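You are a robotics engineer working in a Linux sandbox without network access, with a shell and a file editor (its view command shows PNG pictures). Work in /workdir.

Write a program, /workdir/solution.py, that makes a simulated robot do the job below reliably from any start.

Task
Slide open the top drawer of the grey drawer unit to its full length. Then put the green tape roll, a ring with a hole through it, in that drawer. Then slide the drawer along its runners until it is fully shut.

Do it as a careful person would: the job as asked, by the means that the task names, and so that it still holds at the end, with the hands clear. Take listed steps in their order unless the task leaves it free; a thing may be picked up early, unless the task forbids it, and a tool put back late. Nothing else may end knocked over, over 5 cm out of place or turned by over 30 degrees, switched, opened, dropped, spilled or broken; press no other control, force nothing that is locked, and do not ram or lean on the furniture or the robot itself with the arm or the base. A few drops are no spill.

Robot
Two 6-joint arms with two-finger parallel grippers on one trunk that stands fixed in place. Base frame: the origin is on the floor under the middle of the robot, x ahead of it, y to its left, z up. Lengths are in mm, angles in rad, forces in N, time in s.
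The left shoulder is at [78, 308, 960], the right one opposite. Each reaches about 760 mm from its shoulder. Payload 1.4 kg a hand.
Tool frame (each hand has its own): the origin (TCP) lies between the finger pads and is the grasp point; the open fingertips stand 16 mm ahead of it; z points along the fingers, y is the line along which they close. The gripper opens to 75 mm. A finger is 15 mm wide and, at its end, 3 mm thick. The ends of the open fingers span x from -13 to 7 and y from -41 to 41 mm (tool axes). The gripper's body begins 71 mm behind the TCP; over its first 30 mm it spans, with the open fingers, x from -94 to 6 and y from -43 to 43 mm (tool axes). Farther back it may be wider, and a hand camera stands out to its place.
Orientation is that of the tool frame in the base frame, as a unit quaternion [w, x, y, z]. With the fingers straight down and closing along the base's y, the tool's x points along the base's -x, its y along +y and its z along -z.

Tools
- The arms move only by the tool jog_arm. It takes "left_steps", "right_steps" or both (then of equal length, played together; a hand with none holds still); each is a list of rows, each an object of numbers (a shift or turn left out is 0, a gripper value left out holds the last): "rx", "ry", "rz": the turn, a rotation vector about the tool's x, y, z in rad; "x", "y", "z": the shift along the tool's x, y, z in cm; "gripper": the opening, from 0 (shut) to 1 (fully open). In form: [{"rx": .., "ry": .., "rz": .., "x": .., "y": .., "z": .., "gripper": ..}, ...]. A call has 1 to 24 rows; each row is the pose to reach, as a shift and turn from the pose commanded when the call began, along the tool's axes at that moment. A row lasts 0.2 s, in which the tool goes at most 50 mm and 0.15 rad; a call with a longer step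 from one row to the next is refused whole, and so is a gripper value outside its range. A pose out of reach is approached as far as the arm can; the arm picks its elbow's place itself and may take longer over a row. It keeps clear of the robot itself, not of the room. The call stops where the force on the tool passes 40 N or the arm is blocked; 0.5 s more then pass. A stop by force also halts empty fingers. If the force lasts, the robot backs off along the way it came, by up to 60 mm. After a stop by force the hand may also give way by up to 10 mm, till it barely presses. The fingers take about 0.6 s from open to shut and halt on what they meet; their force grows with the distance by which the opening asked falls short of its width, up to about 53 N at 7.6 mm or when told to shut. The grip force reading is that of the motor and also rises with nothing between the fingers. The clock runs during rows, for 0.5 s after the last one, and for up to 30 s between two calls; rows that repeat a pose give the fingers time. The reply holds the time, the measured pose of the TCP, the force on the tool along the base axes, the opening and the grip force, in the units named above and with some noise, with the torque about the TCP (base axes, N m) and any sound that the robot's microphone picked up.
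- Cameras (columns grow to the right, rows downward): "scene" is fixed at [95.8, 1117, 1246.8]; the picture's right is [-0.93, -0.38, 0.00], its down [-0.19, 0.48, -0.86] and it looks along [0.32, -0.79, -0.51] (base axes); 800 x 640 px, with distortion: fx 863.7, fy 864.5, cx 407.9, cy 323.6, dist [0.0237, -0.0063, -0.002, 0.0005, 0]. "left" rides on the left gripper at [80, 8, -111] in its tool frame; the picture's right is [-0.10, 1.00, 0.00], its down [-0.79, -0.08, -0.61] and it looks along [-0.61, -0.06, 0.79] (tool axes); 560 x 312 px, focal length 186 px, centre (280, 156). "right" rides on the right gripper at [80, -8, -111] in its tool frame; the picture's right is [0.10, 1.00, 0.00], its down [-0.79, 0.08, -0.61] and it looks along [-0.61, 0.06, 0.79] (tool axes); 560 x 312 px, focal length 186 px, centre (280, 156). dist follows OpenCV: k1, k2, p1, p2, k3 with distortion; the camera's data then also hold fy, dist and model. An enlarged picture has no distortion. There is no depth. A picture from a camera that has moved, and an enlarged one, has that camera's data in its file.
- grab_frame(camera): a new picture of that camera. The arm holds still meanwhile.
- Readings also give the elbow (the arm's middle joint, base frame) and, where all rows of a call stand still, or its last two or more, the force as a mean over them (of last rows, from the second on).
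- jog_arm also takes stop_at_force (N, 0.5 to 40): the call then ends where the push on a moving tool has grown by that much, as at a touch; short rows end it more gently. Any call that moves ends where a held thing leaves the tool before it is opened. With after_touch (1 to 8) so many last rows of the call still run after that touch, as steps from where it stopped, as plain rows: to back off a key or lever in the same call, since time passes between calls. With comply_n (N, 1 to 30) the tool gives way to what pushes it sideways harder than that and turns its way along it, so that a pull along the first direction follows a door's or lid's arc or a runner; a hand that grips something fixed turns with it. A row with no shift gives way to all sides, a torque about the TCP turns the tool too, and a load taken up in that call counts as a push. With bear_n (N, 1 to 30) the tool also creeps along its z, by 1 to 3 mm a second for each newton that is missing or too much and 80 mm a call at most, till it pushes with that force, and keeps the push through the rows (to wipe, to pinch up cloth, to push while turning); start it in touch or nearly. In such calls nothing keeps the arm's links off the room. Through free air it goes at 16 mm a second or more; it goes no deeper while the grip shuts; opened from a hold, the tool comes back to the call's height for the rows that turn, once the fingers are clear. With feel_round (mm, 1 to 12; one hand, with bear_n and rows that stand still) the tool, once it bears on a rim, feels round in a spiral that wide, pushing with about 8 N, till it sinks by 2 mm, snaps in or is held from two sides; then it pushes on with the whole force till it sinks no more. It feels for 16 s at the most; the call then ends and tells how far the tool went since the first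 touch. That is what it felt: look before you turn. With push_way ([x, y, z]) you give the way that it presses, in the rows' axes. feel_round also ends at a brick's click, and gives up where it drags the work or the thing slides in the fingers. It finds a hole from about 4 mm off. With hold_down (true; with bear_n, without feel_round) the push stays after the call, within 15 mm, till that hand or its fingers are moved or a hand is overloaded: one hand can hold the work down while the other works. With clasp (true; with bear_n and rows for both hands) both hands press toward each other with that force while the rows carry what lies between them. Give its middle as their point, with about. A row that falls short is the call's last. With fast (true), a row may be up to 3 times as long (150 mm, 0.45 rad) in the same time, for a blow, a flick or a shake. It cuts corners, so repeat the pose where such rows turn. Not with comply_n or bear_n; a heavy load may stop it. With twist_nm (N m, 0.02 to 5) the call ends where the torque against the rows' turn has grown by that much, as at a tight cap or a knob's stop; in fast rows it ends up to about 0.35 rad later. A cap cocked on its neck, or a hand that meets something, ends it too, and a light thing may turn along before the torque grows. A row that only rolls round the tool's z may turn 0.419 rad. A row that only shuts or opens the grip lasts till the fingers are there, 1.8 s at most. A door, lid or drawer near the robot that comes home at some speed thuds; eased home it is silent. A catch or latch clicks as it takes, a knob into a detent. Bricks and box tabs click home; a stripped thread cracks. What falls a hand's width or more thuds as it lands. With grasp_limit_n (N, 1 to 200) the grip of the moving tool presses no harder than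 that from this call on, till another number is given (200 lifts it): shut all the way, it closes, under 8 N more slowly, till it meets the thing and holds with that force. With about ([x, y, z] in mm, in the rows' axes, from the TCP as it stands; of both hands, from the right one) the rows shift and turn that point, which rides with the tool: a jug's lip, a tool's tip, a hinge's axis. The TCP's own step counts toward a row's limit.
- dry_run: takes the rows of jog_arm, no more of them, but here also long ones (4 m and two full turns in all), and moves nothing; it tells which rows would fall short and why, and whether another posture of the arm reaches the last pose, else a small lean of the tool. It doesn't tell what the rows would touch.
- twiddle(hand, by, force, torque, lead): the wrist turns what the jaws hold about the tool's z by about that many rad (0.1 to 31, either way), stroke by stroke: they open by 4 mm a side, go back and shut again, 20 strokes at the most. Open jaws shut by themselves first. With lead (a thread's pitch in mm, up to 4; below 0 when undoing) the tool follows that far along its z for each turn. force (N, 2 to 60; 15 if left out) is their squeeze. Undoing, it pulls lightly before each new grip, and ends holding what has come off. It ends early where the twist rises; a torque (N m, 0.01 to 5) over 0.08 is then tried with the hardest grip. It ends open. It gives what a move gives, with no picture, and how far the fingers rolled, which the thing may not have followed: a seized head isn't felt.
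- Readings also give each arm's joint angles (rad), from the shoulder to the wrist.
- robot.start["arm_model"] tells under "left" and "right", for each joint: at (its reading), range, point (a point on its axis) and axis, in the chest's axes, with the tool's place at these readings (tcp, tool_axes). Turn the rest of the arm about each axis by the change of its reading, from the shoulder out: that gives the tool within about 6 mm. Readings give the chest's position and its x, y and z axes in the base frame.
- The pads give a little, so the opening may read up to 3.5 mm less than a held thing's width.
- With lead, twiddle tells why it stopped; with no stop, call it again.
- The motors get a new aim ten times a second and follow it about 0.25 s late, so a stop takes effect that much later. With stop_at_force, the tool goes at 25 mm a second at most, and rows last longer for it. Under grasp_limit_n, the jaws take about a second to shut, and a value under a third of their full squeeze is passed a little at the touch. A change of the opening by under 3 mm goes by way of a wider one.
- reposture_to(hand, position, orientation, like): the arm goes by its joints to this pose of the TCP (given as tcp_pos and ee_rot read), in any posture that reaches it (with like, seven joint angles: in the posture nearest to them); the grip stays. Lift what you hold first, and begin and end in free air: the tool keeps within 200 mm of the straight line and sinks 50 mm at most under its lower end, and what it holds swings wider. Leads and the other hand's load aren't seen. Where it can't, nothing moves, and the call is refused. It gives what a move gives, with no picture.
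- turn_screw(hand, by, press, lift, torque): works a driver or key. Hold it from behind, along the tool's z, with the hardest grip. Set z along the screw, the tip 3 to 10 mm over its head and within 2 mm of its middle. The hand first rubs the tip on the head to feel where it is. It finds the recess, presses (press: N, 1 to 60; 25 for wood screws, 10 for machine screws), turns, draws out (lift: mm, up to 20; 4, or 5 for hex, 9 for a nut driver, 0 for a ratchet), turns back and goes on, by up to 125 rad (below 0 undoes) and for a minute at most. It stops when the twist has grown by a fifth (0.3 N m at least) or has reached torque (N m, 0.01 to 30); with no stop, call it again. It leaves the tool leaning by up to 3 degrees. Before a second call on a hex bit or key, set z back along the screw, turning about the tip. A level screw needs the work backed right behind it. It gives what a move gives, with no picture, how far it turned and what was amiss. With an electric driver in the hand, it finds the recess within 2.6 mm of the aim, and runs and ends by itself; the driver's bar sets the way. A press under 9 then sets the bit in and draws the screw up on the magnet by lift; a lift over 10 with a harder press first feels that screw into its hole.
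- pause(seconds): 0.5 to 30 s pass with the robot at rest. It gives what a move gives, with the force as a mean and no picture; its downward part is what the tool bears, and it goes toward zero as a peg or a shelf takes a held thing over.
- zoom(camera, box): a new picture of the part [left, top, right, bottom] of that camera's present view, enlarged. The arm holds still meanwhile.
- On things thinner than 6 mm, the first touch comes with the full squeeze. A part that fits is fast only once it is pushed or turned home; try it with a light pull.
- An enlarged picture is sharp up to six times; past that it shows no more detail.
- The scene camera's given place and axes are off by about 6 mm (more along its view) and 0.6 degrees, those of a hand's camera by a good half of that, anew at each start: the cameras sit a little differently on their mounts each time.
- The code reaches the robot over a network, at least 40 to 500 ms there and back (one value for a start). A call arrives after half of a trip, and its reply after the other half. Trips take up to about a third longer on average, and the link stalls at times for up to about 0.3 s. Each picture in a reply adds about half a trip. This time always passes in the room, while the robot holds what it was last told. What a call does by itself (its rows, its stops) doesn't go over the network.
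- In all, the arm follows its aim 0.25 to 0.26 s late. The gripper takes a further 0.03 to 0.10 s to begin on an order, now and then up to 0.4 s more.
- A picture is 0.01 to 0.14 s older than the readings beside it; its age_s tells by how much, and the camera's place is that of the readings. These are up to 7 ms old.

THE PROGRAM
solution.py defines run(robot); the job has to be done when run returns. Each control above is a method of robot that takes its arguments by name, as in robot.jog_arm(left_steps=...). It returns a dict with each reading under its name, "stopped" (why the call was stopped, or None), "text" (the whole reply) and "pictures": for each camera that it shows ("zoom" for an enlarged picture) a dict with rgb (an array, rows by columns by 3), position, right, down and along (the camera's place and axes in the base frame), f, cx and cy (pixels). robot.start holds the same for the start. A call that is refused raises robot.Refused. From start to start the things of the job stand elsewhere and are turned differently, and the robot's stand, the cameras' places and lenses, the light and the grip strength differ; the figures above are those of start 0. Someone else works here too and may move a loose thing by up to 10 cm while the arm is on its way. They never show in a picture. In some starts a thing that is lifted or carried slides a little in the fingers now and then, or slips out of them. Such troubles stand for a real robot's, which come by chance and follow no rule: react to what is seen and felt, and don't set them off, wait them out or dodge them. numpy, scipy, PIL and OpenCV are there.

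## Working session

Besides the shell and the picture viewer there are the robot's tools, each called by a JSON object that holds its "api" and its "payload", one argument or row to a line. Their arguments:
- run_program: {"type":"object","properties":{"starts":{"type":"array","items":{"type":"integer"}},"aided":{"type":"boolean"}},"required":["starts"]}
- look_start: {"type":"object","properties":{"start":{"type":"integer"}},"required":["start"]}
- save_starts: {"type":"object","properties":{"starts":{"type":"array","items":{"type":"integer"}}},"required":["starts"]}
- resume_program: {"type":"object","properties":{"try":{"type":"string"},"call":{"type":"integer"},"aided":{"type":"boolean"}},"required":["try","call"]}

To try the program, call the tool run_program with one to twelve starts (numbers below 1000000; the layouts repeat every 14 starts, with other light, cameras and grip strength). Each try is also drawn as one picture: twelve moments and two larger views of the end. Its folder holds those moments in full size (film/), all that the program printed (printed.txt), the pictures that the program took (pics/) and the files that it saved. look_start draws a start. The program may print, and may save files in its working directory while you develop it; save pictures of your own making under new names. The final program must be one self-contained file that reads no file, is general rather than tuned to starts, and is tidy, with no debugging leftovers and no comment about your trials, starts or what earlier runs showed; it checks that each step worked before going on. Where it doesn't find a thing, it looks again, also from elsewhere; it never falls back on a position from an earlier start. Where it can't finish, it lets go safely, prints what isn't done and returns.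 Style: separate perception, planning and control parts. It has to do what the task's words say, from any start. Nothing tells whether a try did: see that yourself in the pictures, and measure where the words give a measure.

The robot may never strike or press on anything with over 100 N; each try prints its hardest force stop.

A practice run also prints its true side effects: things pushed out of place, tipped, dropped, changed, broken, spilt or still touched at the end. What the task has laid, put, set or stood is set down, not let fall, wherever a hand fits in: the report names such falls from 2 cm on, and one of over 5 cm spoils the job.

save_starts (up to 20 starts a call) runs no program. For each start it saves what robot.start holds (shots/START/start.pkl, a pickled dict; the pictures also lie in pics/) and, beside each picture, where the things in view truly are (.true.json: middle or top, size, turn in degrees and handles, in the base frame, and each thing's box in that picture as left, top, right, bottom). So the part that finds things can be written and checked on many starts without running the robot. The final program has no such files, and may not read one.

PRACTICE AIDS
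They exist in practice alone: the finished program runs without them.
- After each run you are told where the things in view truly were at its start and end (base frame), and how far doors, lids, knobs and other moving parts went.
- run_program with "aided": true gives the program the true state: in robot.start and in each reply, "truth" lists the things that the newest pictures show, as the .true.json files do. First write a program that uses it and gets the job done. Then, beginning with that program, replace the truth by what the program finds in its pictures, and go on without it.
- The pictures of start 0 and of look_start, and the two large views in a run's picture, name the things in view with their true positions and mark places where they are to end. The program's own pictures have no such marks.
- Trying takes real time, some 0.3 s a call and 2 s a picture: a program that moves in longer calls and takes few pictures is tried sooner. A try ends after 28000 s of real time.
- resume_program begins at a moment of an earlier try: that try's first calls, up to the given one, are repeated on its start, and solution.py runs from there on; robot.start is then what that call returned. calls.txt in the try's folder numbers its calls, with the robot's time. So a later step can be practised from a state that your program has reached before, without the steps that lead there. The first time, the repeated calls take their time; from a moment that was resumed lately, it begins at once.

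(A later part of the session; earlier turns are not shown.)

```bash
cd /workdir; cat src/a_head.py src/b_see.py
```

```text
"""Open the top drawer fully, lay the green tape roll in it, and shut the drawer.

Lengths are in mm, angles in rad. Poses are 4 x 4 matrices. The "unit frame" has its
origin on the floor under the shut top handle, x along the way the drawers open, z up.

Parts: geometry, perception (pictures to poses), planning (poses and ways for the arms),
control (moving an arm), and the job itself.
"""
import itertools
import re
from collections import Counter
from dataclasses import dataclass

import cv2
import numpy as np
from scipy import ndimage
from scipy.optimize import least_squares
from scipy.spatial.transform import Rotation

# The drawer unit's make, in the unit frame.
FRONT, BACK, HALF_WIDTH, FOOT, TOP = -37.0, -592.0, 210.0, 48.0, 600.0
BAR_HEIGHTS, BAR_HALF, BAR_RADIUS = (516.0, 367.0, 157.0), 85.0, 6.0
GAP_HEIGHTS = (576.0, 457.5, 278.0)
PANEL_BACK, PANEL_FOOT, PANEL_TOP = -55.0, 459.0, 574.0
TRAY_FRONT, TRAY_FLOOR, TRAY_RIM = -68.0, 490.0, 550.0
WALL_INNER, WALL_OUTER = 166.0, 178.0
TRAVEL = 455.0

# The tape roll's make.
TAPE_RADIUS, TAPE_CORE_RADIUS, TAPE_HEIGHT = 31.0, 19.0, 19.0

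# The robot's make, in the base frame.
FULL_OPENING, COLUMN_RADIUS = 75.0, 85.0
PLATFORM = np.array([[[-250.0, -460.0, 780.0], [160.0, 460.0, 858.0]]])

X, Y, Z = np.eye(3)


class Trouble(Exception):
    """A step did not work out."""


# ======================================================================================
# Geometry
# ======================================================================================

def normed(v):
    v = np.asarray(v, float)
    return v / np.linalg.norm(v, axis=-1, keepdims=True)


def dot(a, b):
    return (a * b).sum(axis=-1)


def turn(vector):
    return Rotation.from_rotvec(vector).as_matrix()


def turn_vector(matrix):
    return Rotation.from_matrix(matrix).as_rotvec()


def pose(axes=np.eye(3), place=(0.0, 0.0, 0.0)):
    result = np.eye(4)
    result[:3, :3], result[:3, 3] = axes, place
    return result


def inverse(p):
    return pose(p[:3, :3].T, -p[:3, :3].T @ p[:3, 3])


def apply(p, points):
    return np.asarray(points, float) @ p[:3, :3].T + p[:3, 3]


def shifted(p, by):
    return pose(p[:3, :3], p[:3, 3] + by)


def raised(p, height):
    return shifted(p, Z * max(0.0, height - p[2, 3]))


def backed(p, distance):
    """The pose drawn back along the tool's fingers."""
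    return shifted(p, -distance * p[:3, 2])


def heading(azimuth):
    return np.array([np.cos(azimuth), np.sin(azimuth), 0.0])


def azimuth_of(v):
    return np.arctan2(v[1], v[0])


def leaning(azimuth, lean, roll=0.0):
    """Tool axes with the fingers leaning from straight down toward an azimuth."""
    return turn(Z * azimuth) @ turn(Y * (np.pi - lean)) @ turn(Z * roll)


def gap_between(a, b):
    """Distance and angle between two poses."""
    return (np.linalg.norm(a[:3, 3] - b[:3, 3]),
            np.linalg.norm(turn_vector(a[:3, :3].T @ b[:3, :3])))


def line_of_poses(a, b, step=30.0, turn_step=0.1):
    """Evenly spaced poses after a, up to b."""
    distance, angle = gap_between(a, b)
    count = max(1, int(np.ceil(max(distance / step, angle / turn_step))))
    shares = np.arange(1, count + 1)[:, None] / count
    poses = np.tile(np.eye(4), (count, 1, 1))
    poses[:, :3, :3] = a[:3, :3] @ turn(shares * turn_vector(a[:3, :3].T @ b[:3, :3]))
    poses[:, :3, 3] = a[:3, 3] + shares * (b[:3, 3] - a[:3, 3])
    return poses


def poses_through(stops, step=30.0, turn_step=0.1):
    """Poses on straight lines from the first stop through the others."""
    return np.concatenate([line_of_poses(a, b, step, turn_step) for a, b in itertools.pairwise(stops)])


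def unit_boxes(opening, spread=0.0):
    """The unit's solid parts as (low corner, high corner), with its top drawer out by opening +- spread."""
    under, least, most = TRAY_FLOOR - 12, opening - spread, opening + spread
    return np.array([
        [[BACK, -HALF_WIDTH, FOOT], [FRONT, HALF_WIDTH, TOP]],
        [[PANEL_BACK + least, -HALF_WIDTH, PANEL_FOOT], [FRONT + most, HALF_WIDTH, PANEL_TOP]],
        [[TRAY_FRONT + least, -WALL_OUTER, under], [FRONT + most, WALL_OUTER, TRAY_RIM]],
        [[TRAY_FRONT, -WALL_OUTER, under], [FRONT + most, WALL_OUTER, TRAY_FLOOR]],
        [[TRAY_FRONT, -WALL_OUTER, under], [FRONT + most, -WALL_INNER, TRAY_RIM]],
        [[TRAY_FRONT, WALL_INNER, under], [FRONT + most, WALL_OUTER, TRAY_RIM]]])


# ======================================================================================
# Perception
# ======================================================================================

class View:
    """An undistorted picture with its camera; for a hand camera also the tool's reading."""

    def __init__(self, picture, tool=None, mount_error=(0.0, 0.0, 0.0), width=None):
        self.rgb = np.ascontiguousarray(picture["rgb"], np.uint8)
        self.focal = np.array([picture["f"], picture.get("fy", picture["f"])], float)
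        self.centre = np.array([picture["cx"], picture["cy"]], float)
        axes = np.array([picture[k] for k in ("right", "down", "along")], float).T
        self.camera = pose(Rotation.from_matrix(axes).as_matrix(), picture["position"])
        self.shade = np.log(self.rgb.astype(np.float32).mean(axis=2) + 10)
        self.colours = np.log(cv2.GaussianBlur(self.rgb.astype(np.float32), (0, 0), 0.8) + 10)
        self.tool = tool
        self.hidden = np.zeros(self.shade.shape, np.uint8)
        if tool is not None:
            self.mount = shifted(inverse(tool) @ self.camera, mount_error)
            self.camera = tool @ self.mount
        if width is not None:
            self._hide_gripper(width)

    def _hide_gripper(self, width):
        body = [(x, y, z) for x in (-94, 6) for y in (-50, 50) for z in (-65, -115)]
        fingers = [[(x, side * (width / 2 + y), z) for x, y, z in
                    ((7, 0, 16), (7, 3, 16), (-10, 0, 16), (-94, 0, -60),
                     (10, 0, -65), (8, 24, -54), (10, 25, -65))]
                   for side in (-1, 1)]
        for part in [body] + fingers:
            outline = cv2.convexHull(self.project(self.mount, part).round().astype(np.int32))
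            cv2.fillConvexPoly(self.hidden, outline, 1)
            cv2.polylines(self.hidden, [outline], True, 1, int(self.focal[0] / 30))

    def project(self, camera, points):
        local = apply(inverse(camera), points)
        return local[..., :2] / np.maximum(local[..., 2:], 1.0) * self.focal + self.centre

    def size_of(self, camera, point, length):
        """How many pixels a length at a point spans."""
        return length * self.focal[0] / np.linalg.norm(point - camera[:3, 3], axis=-1)

    def rays(self, camera, pixels):
        flat = (np.asarray(pixels, float) - self.centre) / self.focal
        return np.concatenate([flat, np.ones_like(flat[..., :1])], -1) @ camera[:3, :3].T

    def on_level(self, camera, pixels, height):
        rays = self.rays(camera, pixels)
        return camera[:3, 3] + rays * (height - camera[2, 3]) / np.minimum(rays[..., 2:], -1e-3)

    def sample(self, layer, pixels):
        """Values of a layer at pixels; NaN beyond the picture and where the gripper is."""
        layer = np.where(self.hidden > 0, np.nan, layer).astype(np.float32)
        where = np.moveaxis(np.asarray(pixels)[..., ::-1], -1, 0)
        return ndimage.map_coordinates(layer, where, order=1, cval=np.nan, prefilter=False)


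def unblocked(eye, points, boxes):
    """Which points the eye sees past the boxes."""
    way = (points - eye)[:, None, :] + 1e-9
    low, high = (boxes[:, 0] + 1.5 - eye) / way, (boxes[:, 1] - 1.5 - eye) / way
    enter, leave = np.minimum(low, high).max(axis=2), np.maximum(low, high).min(axis=2)
    return ~((enter < leave) & (enter < 1) & (leave > 0)).any(axis=1)


# ---- The drawer unit: its edges are fitted to a hand camera's picture ----

STEP, SEAM, BRIGHT_INSIDE = range(3)


def unit_lines(eye, opening):
    """The unit's lines as (start, end, kind, moves with the drawer, a point inside).

    The top's front edge counts twice, so that the fainter edge just under it is not taken for it.
    """
    lines = []

    def add(a, b, kind=STEP, moves=False, inside=None):
        by = X * opening * moves
        lines.append((np.add(a, by), np.add(b, by), kind, moves,
                      np.add(a if inside is None else inside, by)))

    def across(x, half, z, kind=STEP, moves=False):
        add((x, -half, z), (x, half, z), kind, moves)

    def rod(a, b, radius, kind, moves):
        side = radius * normed(np.cross(b - a, eye - a - X * opening * moves))
        for sign in (-1, 1):
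            add(a + sign * side, b + sign * side, kind, moves, a)
            if kind == BRIGHT_INSIDE:
                end = (a + b + sign * (b - a)) / 2
                add(end - 0.7 * side, end + 0.7 * side, kind, moves, (a + b) / 2)

    is_open = opening > 25
    for height in BAR_HEIGHTS:
        moves = height == BAR_HEIGHTS[0]
        rod(Z * height - Y * BAR_HALF, Z * height + Y * BAR_HALF, BAR_RADIUS, BRIGHT_INSIDE, moves)
    for height in GAP_HEIGHTS[2 * is_open:]:
        across(FRONT, HALF_WIDTH, height, SEAM)
    for x, z in ((FRONT, TOP), (FRONT, TOP), (FRONT, FOOT), (BACK, TOP)):
        across(x, HALF_WIDTH, z)
    for sign in (-1, 1):
        y = sign * HALF_WIDTH
        add((FRONT, y, TOP), (BACK, y, TOP))
        add((FRONT, y, FOOT), (FRONT, y, PANEL_FOOT if is_open else TOP))
        if is_open:
            length = TRAY_FRONT + opening
            add((FRONT, y, PANEL_TOP), (PANEL_BACK, y, PANEL_TOP), moves=True)
            for y, z, kind in ((WALL_OUTER, TRAY_RIM, STEP), (WALL_INNER, TRAY_RIM, STEP),
                               (WALL_INNER, TRAY_FLOOR, SEAM)):
                add((FRONT, sign * y, z), (length, sign * y, z), kind)
    if is_open:
        across(FRONT, HALF_WIDTH, GAP_HEIGHTS[0] + 2)
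        across(FRONT, HALF_WIDTH, PANEL_TOP, moves=True)
        across(PANEL_BACK, HALF_WIDTH, PANEL_TOP, moves=True)
        across(TRAY_FRONT, WALL_INNER, TRAY_FLOOR, SEAM, moves=True)
    return lines


def line_pieces(view, camera, opening, spacing=12.0):
    """Short visible pieces of the unit's lines, about evenly spaced in the picture."""
    eye, boxes, rows = camera[:3, 3], unit_boxes(opening), []
    bars = np.array([[opening * (z == BAR_HEIGHTS[0]), 0, z] for z in BAR_HEIGHTS])[:, None]
    bars = bars + np.outer((-1, 1), (BAR_RADIUS + 2, BAR_HALF, BAR_RADIUS + 2))
    size = np.array(view.shade.shape[::-1])
    for a, b, kind, moves, inside in unit_lines(eye, opening):
        length = np.linalg.norm(b - a)
        count = max(1, int(length / 5)) if length > 20 else 1
        points = a + (b - a) * (np.arange(count)[:, None] + 0.5) / count
        pixels = view.project(camera, points)
        seen = ((points - eye) @ camera[:3, 2] > 30) & ((pixels > 0) & (pixels < size - 1)).all(1)
        seen &= unblocked(eye, points, boxes if kind == BRIGHT_INSIDE else np.vstack([boxes, bars]))
        points, pixels = points[seen], pixels[seen]
        along = view.project(camera, points + (b - a) / length) - pixels
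        scale = np.linalg.norm(along, axis=1)
        run = np.floor(np.cumsum(scale * length / count) / spacing + 0.5)
        for i in np.flatnonzero((np.diff(run, prepend=0) > 0) | (count == 1)):
            normal = np.array([along[i, 1], -along[i, 0]]) / max(scale[i], 1e-6)
            if (view.project(camera, points[i] + normed(inside - a + 1e-9)) - pixels[i]) @ normal < 0:
                normal = -normal
            half = min(spacing, scale[i] * length) / 2
            rows.append([*points[i], *pixels[i], *normal, half, kind, moves])
    rows = np.array(rows).reshape(-1, 10)
    return rows[view.hidden[rows[:, 4].astype(int), rows[:, 3].astype(int)] == 0]


def strongest_peaks(response, offsets, keep):
    """Offsets and heights of the highest local maxima in each row."""
    left, mid, right = response[:, :-2], response[:, 1:-1], response[:, 2:]
    height = np.nan_to_num(np.where((mid > left) & (mid >= right), np.maximum(mid, 0), 0))
    with np.errstate(all="ignore"):
        fine = np.clip(np.nan_to_num(0.5 * (left - right) / (left - 2 * mid + right)), -0.5, 0.5)
    best = np.argsort(-height, axis=1)[:, :keep]
    places = offsets[1:-1] + fine * (offsets[1] - offsets[0])
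    return np.take_along_axis(places, best, 1), np.take_along_axis(height, best, 1)


def edge_candidates(view, pieces, reach):
    """For each piece, where across it the picture shows such a line, and how clearly (0 to 1)."""
    offsets = np.arange(-reach - 4.0, reach + 5.0)
    normal, kind = pieces[:, 5:7], pieces[:, 8:9]
    along = normal[:, ::-1] * (1, -1) * pieces[:, 7:8]
    pixels = (pieces[:, None, None, 3:5] + offsets[:, None, None] * normal[:, None, None]
              + np.linspace(-1, 1, 7)[:, None] * along[:, None, None])
    profile = view.sample(view.shade, pixels).mean(axis=2)
    slope = ndimage.gaussian_filter1d(profile, 0.9, order=1, truncate=3, mode="nearest")
    dip = ndimage.correlate1d(profile, np.array([1, 1, -1, -2, -1, 1, 1]) / 6, mode="nearest")
    response = np.where(kind == STEP, abs(slope), np.where(kind == SEAM, dip, slope / 2))
    places, heights = strongest_peaks(response, offsets, 3 + int(reach) // 5)
    return places, heights ** 2 / (heights ** 2 + 0.012 ** 2)


def greyness(view, camera, opening, pieces, places):
    """For each candidate, whether the picture is as grey as the gripper where the unit would be (0 to 1)."""
    warmth = view.colours[..., 0] - view.colours[..., 2]
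    warmth = warmth - np.median(warmth[view.hidden > 0])
    eye, middles, normals, result = camera[:3, 3], pieces[:, 3:5], pieces[:, 5:7], np.ones_like(places)
    for sign in (-1, 1):
        beside = middles + sign * normals * view.size_of(camera, pieces[:, :3], 4.0)[:, None]
        on_unit = ~unblocked(eye, eye + 2000 * view.rays(camera, beside), unit_boxes(opening))
        seen = view.sample(warmth, middles[:, None] + (places[..., None] + 2.5 * sign) * normals[:, None])
        result[on_unit] *= np.clip((0.22 - np.nan_to_num(seen[on_unit])) / 0.14, 0, 1)
    return np.where(pieces[:, 8:9] == BRIGHT_INSIDE, 1.0, result)


@dataclass
class UnitFit:
    """The tool's pose in the unit frame and the drawer's opening, as a picture shows them."""
    tool: np.ndarray
    opening: float
    score: float = 0.0
    share: float = 0.0

    def merit(self):
        return self.score * self.share

    def changed(self, by, score=0.0, share=0.0):
        return UnitFit(pose(turn(by[:3]) @ self.tool[:3, :3], self.tool[:3, 3] + by[3:6]),
                       self.opening + by[6], score, share)

    def change_from(self, other):
        return np.r_[turn_vector(self.tool[:3, :3] @ other.tool[:3, :3].T),
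                     self.tool[:3, 3] - other.tool[:3, 3], self.opening - other.opening]


def align(slopes, places, strengths, present, starts):
    """Bring line pieces onto their candidates, from one or many starts about the present state.

    A state counts each unknown in units of its doubt; slopes tells how far that moves each piece.
    Gives the distinct results, best first, as (state, score, share of the pieces matched).
    """
    places = places + (slopes @ present)[:, None]

    def match(states, blur):
        misses = places - (states @ slopes.T)[..., None]
        weights = strengths * np.exp(-0.5 * (misses / blur) ** 2)
        pick = weights.argmax(axis=2)[..., None]
        return (np.take_along_axis(weights, pick, 2)[..., 0],
                np.take_along_axis(misses, pick, 2)[..., 0])

    def merit(states, blur):
        return match(states, blur)[0].sum(axis=1) - 0.5 * (states ** 2).sum(axis=1)

    states, blurs = present[None], (2.5, 2.0, 1.5, 1.2, 1.0, 1.0)
    if starts > 1:
        states = present + np.random.default_rng(0).normal(size=(starts, len(present)))
        states, blurs = states[np.argsort(-merit(states, 5.0))[:starts // 20]], (6, 5, 4, 3) + blurs
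    for blur in blurs:
        weights, misses = match(states, blur)
        weights = weights / blur ** 2
        normal = (weights[:, None] * slopes.T) @ slopes + np.eye(len(present))
        pull = (weights * misses) @ slopes - states
        states = states + np.linalg.solve(normal, pull[..., None])[..., 0]
    merits, shares, results = merit(states, 1.2), match(states, 1.2)[0].mean(axis=1), []
    for i in np.argsort(-merits):
        if len(results) < 4 and all(abs(slopes @ (states[i] - r[0])).max() > 3 for r in results):
            results.append((states[i], merits[i], shares[i]))
    return results


def refit_unit(view, fit, guess, doubt, reach, starts):
    """Better fits near a fit, held to the guess by the doubt of each unknown."""
    camera = fit.tool @ view.mount
    pieces = line_pieces(view, camera, fit.opening)
    if len(pieces) < 8:
        return []
    moved = [view.project(fit.changed(by).tool @ view.mount,
                          pieces[:, :3] + by[6] * pieces[:, 9:] * X) for by in np.diag(doubt) / 100]
    slopes = ((np.array(moved) - pieces[:, 3:5]) * pieces[:, 5:7]).sum(axis=2).T * 100
    places, strengths = edge_candidates(view, pieces, reach)
    strengths *= greyness(view, camera, fit.opening, pieces, places)
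    results = align(slopes, places, strengths, fit.change_from(guess) / doubt, starts)
    return [guess.changed(state * doubt, score, share) for state, score, share in results]


def fit_unit(view, guess, turn_doubt, shift_doubt, opening_doubt):
    """The best fit of the unit near a guess, or None."""
    doubt = np.r_[[turn_doubt] * 3, [shift_doubt] * 3, opening_doubt]
    fits = refit_unit(view, guess, guess, doubt, 45, 3000)
    for reach in (10, 6, 5):
        fits = [better for fit in fits for better in refit_unit(view, fit, guess, doubt, reach, 1)]
    return max(fits, key=UnitFit.merit, default=None)


def search_drawer(view, tool, turn_doubt, shift_doubt):
    """The best fit of the unit with its top drawer anywhere on its runners, or None."""
    fits = [fit_unit(view, UnitFit(tool, opening), turn_doubt, shift_doubt, 15.0)
            for opening in np.linspace(0.0, TRAVEL, 14)]
    return max(filter(None, fits), key=UnitFit.merit, default=None)


def handle_guesses(view, count=6, cell=5.0):
    """Level poses of the unit at which bright bars line up with its three handles."""
    ridges = cv2.morphologyEx(cv2.GaussianBlur(view.shade, (0, 0), 0.7), cv2.MORPH_TOPHAT,
                              cv2.getStructuringElement(cv2.MORPH_ELLIPSE, (11, 11)))
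    ridges = np.clip((ridges - 0.08) / 0.25, 0, 1)
    ridges *= cv2.cvtColor(view.rgb, cv2.COLOR_RGB2HSV)[..., 1] < 90
    xs, ys = np.meshgrid(np.arange(100, 1000, cell), np.arange(-900, 900, cell))
    layers = [np.nan_to_num(view.sample(ridges, view.project(
        view.camera, np.dstack([xs, ys, np.full_like(xs, height)])))) for height in BAR_HEIGHTS]
    u, v = np.meshgrid(*[np.arange(-28, 29) * cell] * 2)
    yaws, scores = np.radians(np.arange(0, 180, 5)), []
    for yaw in yaws:
        off, along = abs(u * np.cos(yaw) + v * np.sin(yaw)), abs(v * np.cos(yaw) - u * np.sin(yaw))
        bar = (off < 6) & (along < BAR_HALF)
        beside = (off > 14) & (off < 30) & (along < BAR_HALF)
        beyond = (off < 6) & (along > BAR_HALF + 15) & (along < BAR_HALF + 50)
        kernel = (bar / bar.sum() - beside / beside.sum() - 0.7 * beyond / beyond.sum())
        scores.append(sum(cv2.dilate(cv2.filter2D(layer, -1, kernel), np.ones((slack, slack)))
                          for layer, slack in zip(layers, (1, 5, 11))))
    best, best_yaw, guesses = np.max(scores, axis=0), np.argmax(scores, axis=0), []
    for _ in range(count):
        i = np.unravel_index(best.argmax(), best.shape)
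        place, yaw = np.array([xs[i], ys[i], 0]), yaws[best_yaw[i]]
        if heading(yaw) @ place > 0:
            yaw += np.pi
        guesses.append(pose(turn(Z * yaw), place))
        best[np.hypot(xs - xs[i], ys - ys[i]) < 50] = -np.inf
    return guesses


def search_unit(view):
    """The best fit of the shut unit anywhere in a hand camera's picture, or None."""
    fits = [fit_unit(view, UnitFit(inverse(guess) @ view.tool, 0.0), 0.05, 25.0, 0.1)
            for guess in handle_guesses(view)]
    return max(filter(None, fits), key=lambda fit: fit.score, default=None)


# ---- The camera's true seat on the hand: from the outline of the open fingers ----

FINGER_EDGES = (
    ((7.9, 39.7, 12), (7.9, 44.4, -14), (7.9, 53.2, -35), (7.9, 60.7, -54)),
    ((-7.7, 37.5, 10), (-16.9, 37.5, 0), (-26.3, 37.5, -15), (-37.0, 37.5, -32)),
    ((6.6, 37.5, 5), (11.7, 37.5, -50)))


def mount_error(views, doubt=3.0):
    """How far the camera sits from its given place (tool axes), from views with open fingers."""
    points, ways = np.array([
        (a + share * (b - a), (b - a) / 6)
        for edge in FINGER_EDGES for side in (-1, 1)
        for a, b in itertools.pairwise(np.multiply(edge, (1, side, 1)))
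        for share in (1 / 6, 1 / 2, 5 / 6)]).swapaxes(0, 1)
    evidence = []
    for view in views:
        pixels = view.project(view.mount, points)
        along = view.project(view.mount, points + ways) - pixels
        normals = normed(along[:, ::-1] * (1, -1))
        pieces = np.c_[points, pixels, normals, np.linalg.norm(along, axis=1), np.full(len(points), STEP)]
        moved = np.array([view.project(shifted(view.mount, by), points) for by in np.eye(3) * doubt])
        evidence.append((((moved - pixels) * normals).sum(axis=2).T, *edge_candidates(view, pieces, 16)))
    state, _, share = align(*map(np.concatenate, zip(*evidence)), np.zeros(3), 600)[0]
    return state * doubt if share > 0.5 else np.zeros(3)


# ---- The tape roll: its outline is fitted to a green patch ----

@dataclass
class Tape:
    centre: np.ndarray
    axis: np.ndarray

    def seen_from(self, frame):
        return Tape(apply(frame, self.centre), frame[:3, :3] @ self.axis)

    def half_height(self):
        upright = abs(self.axis[2])
        return TAPE_HEIGHT / 2 * upright + TAPE_RADIUS * np.sqrt(max(0.0, 1 - upright ** 2))


def green_patches(view):
    """Masks of the green patches in a picture, largest first; each takes in the paler green beside it."""
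    red, green, blue = np.moveaxis(cv2.GaussianBlur(view.rgb.astype(np.float32), (0, 0), 0.6), 2, 0)
    cast = np.median(green) / np.array([np.median(red), np.median(blue)])
    red, blue = red * np.clip(cast[0], 0.85, 1.15), blue * np.clip(cast[1], 0.85, 1.15)
    greenness = (green - np.maximum(red, blue)) / (green + 15)
    strong = greenness > 0.16
    mask = (strong | ndimage.binary_erosion(greenness > 0.09)) & (view.hidden == 0)
    labels, count = ndimage.label(ndimage.binary_opening(strong, np.ones((2, 2))))
    sizes = np.bincount(labels.ravel(), minlength=count + 1)[1:]
    return [ndimage.binary_dilation(labels == i + 1, iterations=int(np.sqrt(sizes[i]) / 2), mask=mask)
            for i in np.argsort(-sizes)[:6] if sizes[i] >= 20]


def middle_of(patch):
    return np.argwhere(patch).mean(axis=0)[::-1]


def patch_rim(view, patch):
    """Pixels along a patch's rim, except where the gripper or the picture's edge cuts it."""
    soft = cv2.resize(cv2.GaussianBlur(patch.astype(np.float32), (0, 0), 0.7), None, fx=3, fy=3)
    contours, _ = cv2.findContours((soft > 0.5).astype(np.uint8), cv2.RETR_LIST, cv2.CHAIN_APPROX_NONE)
    if not contours:
        return np.zeros((0, 2))
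    rim = (np.vstack(contours)[:, 0] - 1) / 3
    inside = ((rim > 1.5) & (rim < np.array(patch.shape[::-1]) - 2.5)).all(axis=1)
    rim = rim[inside & np.isfinite(view.sample(view.shade, rim))]
    return rim[::max(1, len(rim) // 200)]


def fit_tape(view, camera, patch, guess, height_doubt, tilt_doubt, in_sight=0.5):
    """The roll near a guess whose outline and core match a patch, with a share of them in sight; or None."""
    rim = patch_rim(view, patch)
    if len(rim) < 25:
        return None
    ring = np.array([heading(a) for a in np.linspace(0, 2 * np.pi, 60, endpoint=False)])
    body = np.vstack([ring * TAPE_RADIUS + Z * z * TAPE_HEIGHT / 2 for z in (-1, 1)])
    core = ring * TAPE_CORE_RADIUS + Z * TAPE_HEIGHT / 2
    ways = np.array([heading(a)[:2] for a in np.linspace(0, 2 * np.pi, 120, endpoint=False)]).T
    lying = Rotation.align_vectors([guess.axis], [Z])[0].as_matrix()

    def placed(state):
        return pose(lying @ turn([state[3], state[4], 0]), state[:3])

    def misses(state):
        outside = [(rim @ ways - (view.project(camera, apply(placed(state), shape)) @ ways).max(0)).max(1)
                   for shape in (body, core)]
        return np.where(abs(outside[0]) < abs(outside[1]), *outside)

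    def residuals(state):
        return np.r_[misses(state) * 0.5, (state[2] - guess.centre[2]) / height_doubt, state[3:] / tilt_doubt]

    eye = camera[:3, 3]
    toward = normed(view.rays(camera, middle_of(patch)))
    state = np.r_[eye + toward * np.linalg.norm(guess.centre - eye), 0, 0]
    for slack in (4.0, 0.7):
        state = least_squares(residuals, state, loss="soft_l1", f_scale=slack,
                              x_scale=[1, 1, 1, 0.02, 0.02], max_nfev=40).x
    matched = abs(misses(state)) < 1 + view.size_of(camera, state[:3], 1.6)
    spokes = rim[matched] - view.project(camera, state[:3])
    sectors = np.unique(np.floor(azimuth_of(spokes.T) * 6 / np.pi))
    if matched.mean() < 0.7 or len(sectors) < 12 * in_sight:
        return None
    return Tape(state[:3], placed(state)[:3, 2])


def rests_at(point, opening, slack=40.0):
    """Whether a point is over the unit's top or the open tray, at a roll's height."""
    x, y, z = point
    if z > (TOP + TRAY_RIM) / 2:
        return BACK - slack < x < FRONT + slack and abs(y) < HALF_WIDTH + slack
    return FRONT - slack < x < TRAY_FRONT + opening + slack and abs(y) < WALL_INNER + slack


def find_tape(view, camera, opening):
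    """The roll lying on the unit's top or in its tray (unit frame), or None."""
    found = []
    for patch in green_patches(view):
        for floor in (TOP, TRAY_FLOOR):
            guess = Tape(view.on_level(camera, middle_of(patch), floor + TAPE_HEIGHT / 2), Z)
            if rests_at(guess.centre, opening, 80.0):
                tape = fit_tape(view, camera, patch, guess, 5.0, 0.03, 0.75)
                if tape and abs(tape.centre[2] - guess.centre[2]) < 35 and rests_at(tape.centre, opening):
                    found.append((abs(tape.centre[2] - guess.centre[2]), tape))
    return min(found, key=lambda entry: entry[0], default=(0, None))[1]


def find_tape_near(view, camera, guess, height_doubt, tilt_doubt):
    """The roll about where a guess has it, or None."""
    expected, size = view.project(camera, guess.centre), view.size_of(camera, guess.centre, TAPE_RADIUS)
    near = [patch for patch in green_patches(view) if np.linalg.norm(middle_of(patch) - expected) < 2 * size]
    tape = fit_tape(view, camera, np.any(near, axis=0), guess, height_doubt, tilt_doubt) if near else None
    return tape if tape and np.linalg.norm(tape.centre - guess.centre) < 35 else None


# ---- What else lies in the drawer ----

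class TrayMap:
    """Which cells of the open tray's floor were seen, and which of them hold something."""
    CELL = 4.0

    def __init__(self, opening):
        self.opening = opening
        xs, ys = np.meshgrid(np.arange(FRONT, TRAY_FRONT + opening - 20, self.CELL),
                             np.arange(-WALL_INNER + 14, WALL_INNER - 13, self.CELL), indexing="ij")
        self.cells = np.dstack([xs, ys, np.full_like(xs, TRAY_FLOOR)])
        self.seen = np.zeros(xs.shape, bool)
        self.taken = np.zeros(xs.shape, bool)
        self.room = np.zeros(xs.shape)

    def add(self, view, camera):
        pixels = view.project(camera, self.cells)
        floor = np.dstack([view.sample(view.colours[..., c], pixels) for c in range(3)])
        seen = unblocked(camera[:3, 3], self.cells.reshape(-1, 3), unit_boxes(self.opening))
        seen = seen.reshape(self.seen.shape) & np.isfinite(floor[..., 0])
        seen = ndimage.binary_erosion(seen, iterations=2, border_value=1)
        if not seen.any():
            return
        nearest = ndimage.distance_transform_edt(~seen, return_distances=False, return_indices=True)
        floor = floor[tuple(nearest)]
        odd = floor - ndimage.median_filter(floor, size=(27, 27, 1), mode="reflect")
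        self.taken |= seen & ((abs(odd).max(axis=2) > 0.2) | (np.ptp(odd, axis=2) > 0.12))
        self.seen |= seen
        self.room = ndimage.distance_transform_edt(self.seen & ~self.taken) * self.CELL

    def room_at(self, points):
        """How far points are, in plan, from anything taken or unseen."""
        index = (np.asarray(points)[..., :2] - self.cells[0, 0, :2]) / self.CELL
        return ndimage.map_coordinates(self.room, np.moveaxis(index, -1, 0), order=1, mode="nearest")
```

```bash
cd /workdir; cat src/c_plan.py src/d_ctl.py
```

```text
# ======================================================================================
# Planning
# ======================================================================================

class Survey:
    """Where the unit stands, how far it is open, and how far each arm's readings are off."""
    LOST = 40.0  # The doubt at which the drawer has to be searched for anew.

    def __init__(self):
        self.unit = np.eye(4)
        self.opening, self.opening_doubt = 0.0, 0.1
        self.sightings = []
        self.errors = {}

    def add(self, side, reading, seen):
        """Take in that the tool, read at one pose, was seen at another (unit frame)."""
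        self.sightings.append((reading, seen))
        read, saw = np.array(self.sightings).swapaxes(0, 1)
        a, b = (p[:, :3, 3] - p[:, :3, 3].mean(axis=0) for p in (read, saw))
        by_places = (a.T @ b)[:2, :2] / (5.0 ** 2 * np.sqrt(len(a)))
        by_axes = (read[:, :3, :3] @ saw[:, :3, :3].swapaxes(1, 2)).mean(axis=0)[:2, :2] / (2 * 0.04 ** 2)
        fit = by_places + by_axes
        axes = turn(Z * np.arctan2(fit[1, 0] - fit[0, 1], fit[0, 0] + fit[1, 1]))
        self.unit = pose(axes, (read[:, :3, 3] - saw[:, :3, 3] @ axes.T).mean(axis=0) * (1, 1, 0))
        true = self.unit @ seen
        self.errors[side] = pose(true[:3, :3] @ reading[:3, :3].T, true[:3, 3] - reading[:3, 3])

    def error(self, side):
        return self.errors.get(side, np.eye(4))

    def doubts(self, side, reading):
        """How far the tool may be turned and shifted from where it is reckoned to be."""
        if side not in self.errors:
            return 0.06, 22.0
        distance, angle = gap_between(self.sightings[-1][0], reading)
        change = min(1.0, distance / 600 + angle / 3)
        return 0.015 + 0.025 * change, 4.0 + 8.0 * change

    def in_unit(self, side, reading):
        error = self.error(side)
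        return inverse(self.unit) @ pose(error[:3, :3] @ reading[:3, :3], reading[:3, 3] + error[:3, 3])

    def as_read(self, side, poses):
        error, result = self.error(side), self.unit @ poses
        result[..., :3, :3] = error[:3, :3].T @ result[..., :3, :3]
        result[..., :3, 3] -= error[:3, 3]
        return result

    def full_opening(self):
        """How far the drawer can come out: to the end of its runners, or to the robot's column."""
        x, y, _ = inverse(self.unit)[:3, 3]
        limits = [TRAVEL]
        for front, half_width in ((BAR_RADIUS, BAR_HALF), (FRONT, HALF_WIDTH)):
            aside = max(0.0, abs(y) - half_width)
            if aside < COLUMN_RADIUS:
                limits.append(x - np.sqrt(COLUMN_RADIUS ** 2 - aside ** 2) - front)
        return min(limits)


class ArmModel:
    """An arm's joints: base yaw, three pitches, wrist yaw and roll."""
    SHOULDER_OUT, UPPER_ARM, FOREARM, ELBOW_SET, WRIST = 20.0, 264.0, 252.2, 0.24, 74.0
    TCP_FROM_WRIST = np.array([44.0, 0.0, 166.3])
    LIMITS = np.array([[-1.45, 2.0], [0.0, 3.0], [-1.47, 1.47], [-1.4, 1.4], [-1.98, 1.98]])

    def __init__(self, description, chest):
        self.base = np.array([*description["point"][0][:2], description["point"][1][2]]) + chest

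    def solve(self, poses):
        """For tool poses as read: in joint range, shoulder-to-wrist stretch, and balls round the links."""
        x, z = poses[:, :3, 0], poses[:, :3, 2]
        wrist = poses[:, :3, 3] - poses[:, :3, :3] @ self.TCP_FROM_WRIST
        out = normed((wrist - self.base) * (1, 1, 0))
        across = np.cross(Z, out)
        hand = normed(z - across * dot(z, across)[:, None])
        under = np.cross(across, hand)
        shoulder, knuckle = self.base + self.SHOULDER_OUT * out, wrist - self.WRIST * hand
        stretch = np.linalg.norm(knuckle - shoulder, axis=1)

        def pitch(v):
            return np.arctan2(dot(v, out), v[:, 2])

        a, b = self.UPPER_ARM, self.FOREARM
        bend = np.arccos(np.clip((stretch ** 2 - a ** 2 - b ** 2) / (2 * a * b), -1, 1))
        lift = pitch(knuckle - shoulder) - np.arctan2(b * np.sin(bend), a + b * np.cos(bend))
        joints = np.c_[lift, bend + self.ELBOW_SET, pitch(hand) % (2 * np.pi) - lift - bend - self.ELBOW_SET,
                       np.arcsin(np.clip(dot(z, across), -1, 1)),
                       np.arctan2(dot(np.cross(under, x), z), dot(under, x))]
        in_range = ((joints > self.LIMITS[:, 0]) & (joints < self.LIMITS[:, 1])).all(axis=1)
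        elbow = shoulder + a * (np.sin(lift)[:, None] * out + np.cos(lift)[:, None] * Z)
        balls = [(wrist - 65 * under, 48), (knuckle, 55)]
        balls += [(elbow + share * (knuckle - elbow), 52) for share in (0, 0.2, 0.4, 0.6, 0.8)]
        balls += [(shoulder + share * (elbow - shoulder), 45) for share in (0.5, 0.75)]
        centres, radii = zip(*balls)
        return in_range, stretch, np.stack(centres, axis=1), np.array(radii)

    def reach_along(self, start, way, limit):
        """How far a pose as read can be shifted along a way before the stretch grows past a limit."""
        distances = np.arange(0.0, TRAVEL, 2.0)
        stretch = self.solve(np.array([shifted(start, way * distance) for distance in distances]))[1]
        return distances[np.r_[stretch[1:] > max(stretch[0], limit), True].argmax()]


def hand_balls(width):
    """Balls (centre in the tool frame, radius with a margin) that cover the hand."""
    half = width / 2
    paired = [(0, half + 1.5, 10, 6), (-5, half + 4, -15, 14), (-22, half + 6, -25, 14),
              (-42, half + 8, -42, 16), (-62, half + 10, -50, 20), (-86, half + 10, -58, 22),
              (2, half + 14, -60, 20), (-2, 36, -80, 22), (-86, 36, -80, 22)]
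    single = [(-44, 0, -115, 42), (-44, 0, -165, 42), (88, 0, -121, 29), (40, 0, -120, 18)]
    balls = np.array(paired + [(x, -y, z, r) for x, y, z, r in paired] + single, float)
    return balls[:, :3], balls[:, 3]


def box_distances(points, boxes):
    beyond = np.maximum(boxes[:, 0] - points[..., None, :], points[..., None, :] - boxes[:, 1])
    return (np.linalg.norm(np.maximum(beyond, 0), axis=-1) + np.minimum(beyond.max(axis=-1), 0)).min(axis=-1)


def longest_run(values, good):
    """The first and last value of the longest unbroken run of good ones."""
    labels, _ = ndimage.label(good)
    run = values[labels == np.bincount(labels)[1:].argmax() + 1]
    return run[0], run[-1]


def first_of(options, good):
    return options[good.argmax()] if good.any() else None


PAST_SHUT = 25.0


@dataclass
class Hold:
    """A grip on a part of the drawer: the tool's pose is origin shifted along x, from low to high.

    It is taken at start; if that is None, at the drawer's opening. The fingers come open to width,
    from depth behind it.
    """
    origin: np.ndarray
    thickness: float
    width: float
    depth: float = 55.0
    low: float = 0.0
    high: float = 0.0
    start: float | None = None
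    worth: float = 0.0

    @property
    def spot(self):
        return tuple(self.origin[:3, 3])

    def at(self, x):
        return shifted(self.origin, X * x)

    def room(self, sense, x):
        return self.high - x if sense > 0 else x - self.low


class Planner:
    """Poses and ways for one arm, in the unit frame."""
    LANE_HALF, BODY_MARGIN = 330.0, 22.0
    EASY_STRETCH, FAR_STRETCH, FULL_STRETCH = 502.0, 509.0, 514.0
    CLUTTER_TOP = TRAY_FLOOR + 55

    def __init__(self, side, model, survey):
        self.side, self.model, self.survey = side, model, survey

    def margins(self, poses, width=FULL_OPENING, stretch=EASY_STRETCH, boxes=None, tray=None):
        """For each pose, the least room left to any obstacle; -inf where the arm can't take it."""
        poses = np.reshape(poses, (-1, 4, 4))
        in_range, stretches, links, link_radii = self.model.solve(self.survey.as_read(self.side, poses))
        centres, hand_radii = hand_balls(width)
        hand = centres @ poses[:, :3, :3].swapaxes(1, 2) + poses[:, None, :3, 3]
        balls = np.concatenate([hand, apply(inverse(self.survey.unit), links)], axis=1)
        in_base = apply(self.survey.unit, balls)
        room = np.min([box_distances(balls, unit_boxes(self.survey.opening) if boxes is None else boxes),
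                       box_distances(in_base, PLATFORM) - self.BODY_MARGIN,
                       np.linalg.norm(in_base[..., :2], axis=-1) - COLUMN_RADIUS], axis=0)
        beside = self.LANE_HALF - abs(hand[..., 1])
        if tray is not None:
            above = np.maximum(hand[..., 2] - self.CLUTTER_TOP, 0)
            beside = np.minimum(beside, np.hypot(tray.room_at(hand), above))
        room[:, :len(centres)] = np.minimum(room[:, :len(centres)], beside)
        room = (room - np.r_[hand_radii, link_radii]).min(axis=1)
        return np.where(in_range & (stretches <= stretch), room, -np.inf)

    def free(self, *args, **options):
        return self.margins(*args, **options) >= 0

    def base(self):
        return apply(inverse(self.survey.unit), self.model.base)

    def facing(self, point):
        return azimuth_of(point - self.base())

    def ways(self, start, goal, width):
        """Lists of poses to pass from start to goal that keep clear; roomy and short ones first."""
        boxes = unit_boxes(self.survey.opening, 2 * self.survey.opening_doubt)

        def room(*stops):
            return self.margins(poses_through(stops, 12.0), width, self.FULL_STRETCH, boxes).min()

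        def exits(end, needed):
            out = heading(self.facing(end[:3, 3]))
            options = [shifted(end, Z * up + out * away)
                       for up in (0, 45, 100, 160, 230) for away in (0, 70, -70, 140)]
            return options[:1] + [option for option in options[1:] if room(end, option) >= needed]

        def length(stops):
            return sum(gap_between(a, b)[0] for a, b in itertools.pairwise([start, *stops, goal]))

        ends = self.margins([start, goal], width, np.inf, boxes)
        tight = np.where(np.isfinite(ends), np.minimum(ends - 2, 10.0), 10.0)
        pairs = sorted(itertools.product(exits(start, tight[0]), exits(goal, tight[1])), key=length)
        facing = self.facing((start[:3, 3] + goal[:3, 3]) / 2)
        hubs = [pose(leaning(facing, 0.3), self.base() * (1, 1, 0) + out * heading(facing) + Z * height)
                for out, height in itertools.product((380.0, 450.0), (720.0, 800.0))]
        detours = sorted(((a, hub, b) for a, b in pairs[::5] for hub in hubs), key=length)
        direct = pairs[:1] if gap_between(start, goal)[0] < 70 else []
        least = tight.min()
        for options, needed in ((direct, least), (pairs, 15.0), (pairs, least), (detours, least)):
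            for stops in options:
                if room(*stops) >= needed:
                    legs = itertools.pairwise([start, *stops, goal])
                    yield [b for a, b in legs if not np.allclose(a, b)] or [goal]

    def parking(self, home):
        """A folded pose, turned from the other arm as far as the lane or the home pose shows room."""
        facings = np.pi + np.linspace(0.4, -1.0, 8) * (1 if self.side == "left" else -1)
        aside = abs(self.base()[1] + 300 * np.sin(facings))
        facing = facings[(aside <= max(self.LANE_HALF - 45, abs(home[1, 3]), aside.min())).argmax()]
        return pose(leaning(facing, 0.0), self.base() + 200 * heading(facing) + 40 * Z)

    def stroke_margins(self, hold, xs, boxes):
        """The room left at places along a hold, both in the grip and drawn back from it."""
        return np.min([self.margins([backed(hold.at(x), back) for x in xs], hold.width, boxes=boxes)
                       for back in (0, hold.depth)], axis=0)

    def front_holds(self, sense, tool):
        """The grips on the handle's bar and over the drawer's front that give a stroke out (1) or in (-1)."""
        rolls = (-np.pi / 2, np.pi / 2)
        holds = [Hold(pose(leaning(np.pi, lean, roll), Z * BAR_HEIGHTS[0]), 2 * BAR_RADIUS, 38.0)
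                 for lean in np.radians(np.arange(20, 56, 5)) for roll in rolls]
        holds += [Hold(pose(leaning(np.pi, 0.0, roll), ((FRONT + TRAY_FRONT) / 2, y, TRAY_RIM - 4)),
                       FRONT - TRAY_FRONT, 66.0, 72.0)
                  for y in (-120.0, -60.0, 0.0, 60.0, 120.0) for roll in rolls]
        openings, opening = np.arange(-PAST_SHUT, TRAVEL + 61, 5.0), self.survey.opening
        for hold in holds:
            on_bar = hold.origin[0, 3] == 0
            margins = self.stroke_margins(hold, openings, unit_boxes(0.0, 0.0 if on_bar else 20.0))
            good = np.where(on_bar & (openings < 0), np.isfinite(margins), margins >= 0)
            if not good.any():
                continue
            hold.low, hold.high = longest_run(openings, good)
            room = hold.high - opening if sense > 0 else opening - hold.low + 100 * (hold.low < -10)
            if hold.low + 10 <= opening <= hold.high - 25 and room > (100 if sense > 0 else 30):
                hold.worth = 150 + room + hold.high / 100 - 15 * gap_between(tool, hold.origin)[1]
                yield hold

    def wall_holds(self, sense):
        """The grips on the side walls of the tray that give a stroke out (1) or in (-1)."""
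        xs, opening = np.arange(0.0, TRAVEL, 5.0), self.survey.opening
        wanted = self.survey.full_opening() - opening + 60 if sense > 0 else opening
        for y, azimuth, lean in itertools.product((-1, 1), (np.pi, 0.0), (0.0, 0.2, -0.2)):
            origin = pose(leaning(azimuth, lean), (0, y * (WALL_INNER + WALL_OUTER) / 2, TRAY_RIM - 14))
            hold = Hold(origin, WALL_OUTER - WALL_INNER, 52.0)
            follows = self.stroke_margins(hold, xs, unit_boxes(2 * TRAVEL) + 10 * X) >= 0
            if not follows.any():
                continue
            hold.low, hold.high = longest_run(xs, follows)
            grips = self.stroke_margins(hold, xs, unit_boxes(opening, 20.0)) >= 0
            starts = xs[grips & (xs >= hold.low) & (xs <= min(hold.high, TRAY_FRONT + opening - 35))]
            if not len(starts):
                continue
            hold.start = starts[abs(starts - (hold.low + hold.high - sense * wanted) / 2).argmin()]
            if hold.room(sense, hold.start) > 40:
                stretch = self.model.solve(self.survey.as_read(self.side, hold.at(hold.start)[None]))[1][0]
                hold.worth = (min(hold.room(sense, hold.start), wanted + 30) / 3 - max(0.0, stretch - 460)
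                              - 25 * abs(lean) - 10 * (azimuth == 0))
                yield hold

    def holds(self, sense, tool):
        return [*self.front_holds(sense, tool), *self.wall_holds(sense)]

    def view_of(self, target, distance):
        """A pose from which the camera sees a point just past the fingertips, or None."""
        options = []
        for swing, lean in itertools.product((0.0, 0.5, -0.5), (0.0, 0.2, 0.4, 0.6, 0.8)):
            axes = leaning(self.facing(target) + swing, lean)
            options.append(pose(axes, target - axes @ (80 - 0.36 * distance, 0, 0.93 * distance - 111)))
        return first_of(options, self.margins(options) > 10)

    def tray_view(self, x):
        """A pose that shows both walls of the open tray, with the picture's long side along it; or None."""
        near, options = np.sign(self.base()[1]), []
        for lean, height, side, along in itertools.product(
                (0.25, 0.12, 0.0), (850, 820, 790), (near, -near), (0, -30, 30, -60, 60)):
            axes = leaning(-side * np.pi / 2, -lean)
            eye = np.array([x + along, side * (WALL_OUTER - (height - TRAY_RIM) * np.tan(lean)), height])
            options.append(pose(axes, eye - axes @ (80, 0, -111)))
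        return first_of(options, self.margins(options, 0.0) > 10)

    def grasps(self, centre):
        """Grasps across a roll that lies flat, the most upright first."""
        swings = np.radians([0, 15, -15, 30, -30, 50, -50, 70, -70, 90, -90])
        options = []
        for lean, swing in itertools.product(np.radians(np.arange(0, 43, 2.5)), swings):
            axes = leaning(self.facing(centre) + swing, lean)
            place = centre - axes @ (-1.5, 0, 9)
            place[2] = centre[2] - TAPE_HEIGHT / 2 + 4 + 16 * np.cos(lean) + 7 * np.sin(lean)
            options.append(pose(axes, place))
        return options

    def grasp(self, centre, tray=None):
        """The most upright grasp across a roll that lies flat, or None."""
        options = self.grasps(centre)
        return first_of(options, self.free(options, tray=tray) & self.free([backed(p, 70) for p in options]))

    def hook(self, centre):
        """A pose with the shut fingertips on a far roll, in its hole's mouth if they get there; or None."""
        facing, options = self.facing(centre), []
        roll = np.sign(np.sin(facing)) * -1.7
        shortfalls, leans = (0, 3, 6, 10, 15, 20, 24, 28), np.arange(35, 61, 2.5)
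        for short, lean in sorted(itertools.product(shortfalls, leans), key=sum):
            axes = leaning(facing, np.radians(lean), roll)
            tips = centre - short * heading(facing) + Z * TAPE_HEIGHT / 2
            options.append(pose(axes, tips - axes @ (-3, 0, 16)))
        return first_of(options, self.free(options, 0.0, self.FAR_STRETCH)
                        & self.free([backed(p, 60) for p in options], 0.0))

    def nearer_spot(self, centre):
        """The closest spot well inside the unit's top where a roll is easy to grasp, or None."""
        xs, ys = np.meshgrid(np.arange(FRONT - 52, BACK, -8.0),
                             np.arange(-HALF_WIDTH + 50, HALF_WIDTH - 49, 8.0))
        spots = np.c_[xs.ravel(), ys.ravel(), np.full(xs.size, centre[2])]
        spots = spots[np.argsort(np.linalg.norm(spots - centre, axis=1))]
        options = [pose(leaning(self.facing(spot), lean), spot + Z * 12)
                   for lean in np.radians([38, 41]) for spot in spots]
        return first_of(np.vstack([spots, spots]), self.free(options))

    def set_down(self, axes, held, tray):
        """The tool's pose that rests the held roll on the freest part of the tray, or None."""
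        xs, ys = np.meshgrid(np.arange(FRONT + 60, TRAY_FRONT + tray.opening - 50, 12.0),
                             np.arange(-108.0, 109.0, 12.0))
        spots = np.c_[xs.ravel(), ys.ravel(), np.full(xs.size, TRAY_FLOOR)]
        spots = spots[tray.room_at(spots) > TAPE_RADIUS + 6]
        best, best_worth = None, -np.inf
        for swing in np.radians(np.arange(-90, 91, 15)) if len(spots) else ():
            turned = pose(turn(Z * swing) @ axes)
            tape = held.seen_from(turned)
            options = [shifted(turned, spot + Z * tape.half_height() - tape.centre) for spot in spots]
            clear = np.min([self.margins([shifted(p, Z * up) for p in options], tray=tray)
                            for up in (0.0, 40.0, 130.0)], axis=0)
            worth = (np.minimum(tray.room_at(spots) - TAPE_RADIUS, 35) + 3 * np.minimum(clear, 6)
                     - 6 * abs(swing) - 0.03 * spots[:, 0])
            worth[clear < 0] = -np.inf
            if worth.max() > best_worth:
                best, best_worth = options[worth.argmax()], worth.max()
        return best


# ======================================================================================
# Control
# ======================================================================================

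class Arm:
    """One arm with its camera. Poses here are as the motors read them, in the base frame.

    The joints are soft, so the pose commanded (aim) is kept apart from the pose reached (tool).
    After a row out of reach the aim is only roughly known (adrift), till a long move bears it out.
    """

    def __init__(self, robot, side):
        self.robot, self.side = robot, side
        self.mount_error = np.zeros(3)
        self.usual_lag = np.zeros(3)
        self.finger_views, self.clicks, self.adrift = [], 0, False
        self._read(robot.start)
        self.home = self.aim = self.tool
        self.size = robot.start["pictures"][side]["rgb"].shape[1::-1]

    def _read(self, reply):
        w, x, y, z = reply[f"{self.side}_ee_rot"]
        self.tool = pose(Rotation.from_quat([x, y, z, w]).as_matrix(), reply[f"{self.side}_tcp_pos"])
        self.force = np.array(reply[f"{self.side}_contact_force"], float)
        self.width = reply[f"{self.side}_gripper_width"]
        self.clicks += "click" in reply.get("text", "")

    def _steps(self, aims, width=None):
        rows = []
        for step in inverse(self.aim) @ np.reshape(aims, (-1, 4, 4)):
            values = [*step[:3, 3] / 10, *turn_vector(step[:3, :3])]
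            rows.append(dict(zip(("x", "y", "z", "rx", "ry", "rz"), map(float, values))))
            if width is not None:
                rows[-1]["gripper"] = width / FULL_OPENING
        return {f"{self.side}_steps": rows}

    @property
    def lag(self):
        return self.aim[:3, 3] - self.tool[:3, 3]

    @property
    def here(self):
        """The pose from which to plan small steps: the place reached, the axes commanded."""
        return shifted(self.aim, -self.lag)

    def follow(self, aims, width=None):
        """Command poses, one a row. Tells whether all were in reach; raises Trouble at a stop."""
        for first in range(0, len(aims), 24):
            rows = [self.aim, *aims[first:first + 24]]
            reply = self.robot.jog_arm(**self._steps(rows[1:], width))
            self._read(reply)
            if reply["stopped"]:
                self.aim, self.adrift = self.tool, False
                raise Trouble(f"the {self.side} arm {reply['stopped']}")
            short = re.search(r"out of reach.*?row (\d+)(?:.*?short by ([\d.]+) mm)?", reply["text"])
            if short:
                asked, before = rows[int(short[1])], rows[int(short[1]) - 1]
                back = line_of_poses(asked, before, 1.0, 0.003)
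                self.aim = back[min(int(float(short[2] or 50)), len(back) - 1)]
                self.adrift = True
                return False
            self.aim = rows[-1]
        return True

    def can_pass(self, stops):
        rows = poses_through([self.aim, *stops], 1000.0, 1.0)
        return "fall short" not in self.robot.dry_run(**self._steps(rows))["text"]

    def push(self, by, step):
        """Shift the aim, whatever the tool makes of it. Tells whether that was in reach."""
        return self.follow(line_of_poses(self.aim, shifted(self.aim, by), step))

    def relax(self):
        """Take back what the aim has run ahead of the tool."""
        if np.linalg.norm(self.usual_lag - self.lag) > 8:
            self.push(self.usual_lag - self.lag, 6.0)

    def move(self, stops, step=30.0, within=6.0, width=None):
        """Go in straight lines through stops, and correct what the soft joints leave over."""
        goal = stops[-1][:3, 3]
        far = np.linalg.norm(goal - self.tool[:3, 3]) > 60
        lead = self.usual_lag if far else self.lag
        self.follow(poses_through([self.aim] + [shifted(stop, lead) for stop in stops], step), width)
        if far and self.adrift:
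            self.adrift = gap_between(self.aim, self.tool)[1] > 0.025
            if self.adrift:
                self.aim, self.usual_lag = self.tool, np.zeros(3)
                self.follow(line_of_poses(self.aim, stops[-1], step))
        for gain in (1.0, 0.9, 0.8, 0.7):
            miss = goal - self.tool[:3, 3]
            if np.linalg.norm(miss) <= within:
                break
            pressing = np.linalg.norm(self.lag - self.usual_lag) > 22 or -self.force @ normed(miss) > 18
            if pressing or not self.push(gain * miss, step):
                break
        if np.linalg.norm(goal - self.tool[:3, 3]) > within + 10:
            self.relax()
            raise Trouble(f"the {self.side} arm did not reach its goal")
        if far:
            self.usual_lag += 0.5 * (self.lag - self.usual_lag)

    def set_fingers(self, width):
        self.follow([self.aim], width)
        return self.width

    def view(self, around=None, times=1.0):
        """A picture of the whole view, or enlarged around a pixel."""
        half = np.array(self.size) / 2
        middle = half if around is None else np.clip(around, half / times, 2 * half - half / times)
        box = [int(round(v)) for v in (*middle - half / times, *middle + half / times)]
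        picture = self.robot.zoom(camera=self.side, box=box)["pictures"]["zoom"]
        if around is None and self.width > FULL_OPENING - 1 and len(self.finger_views) < 4:
            self.finger_views.append(View(picture, self.tool))
            self.mount_error = mount_error(self.finger_views)
        return View(picture, self.tool, self.mount_error, self.width)
```

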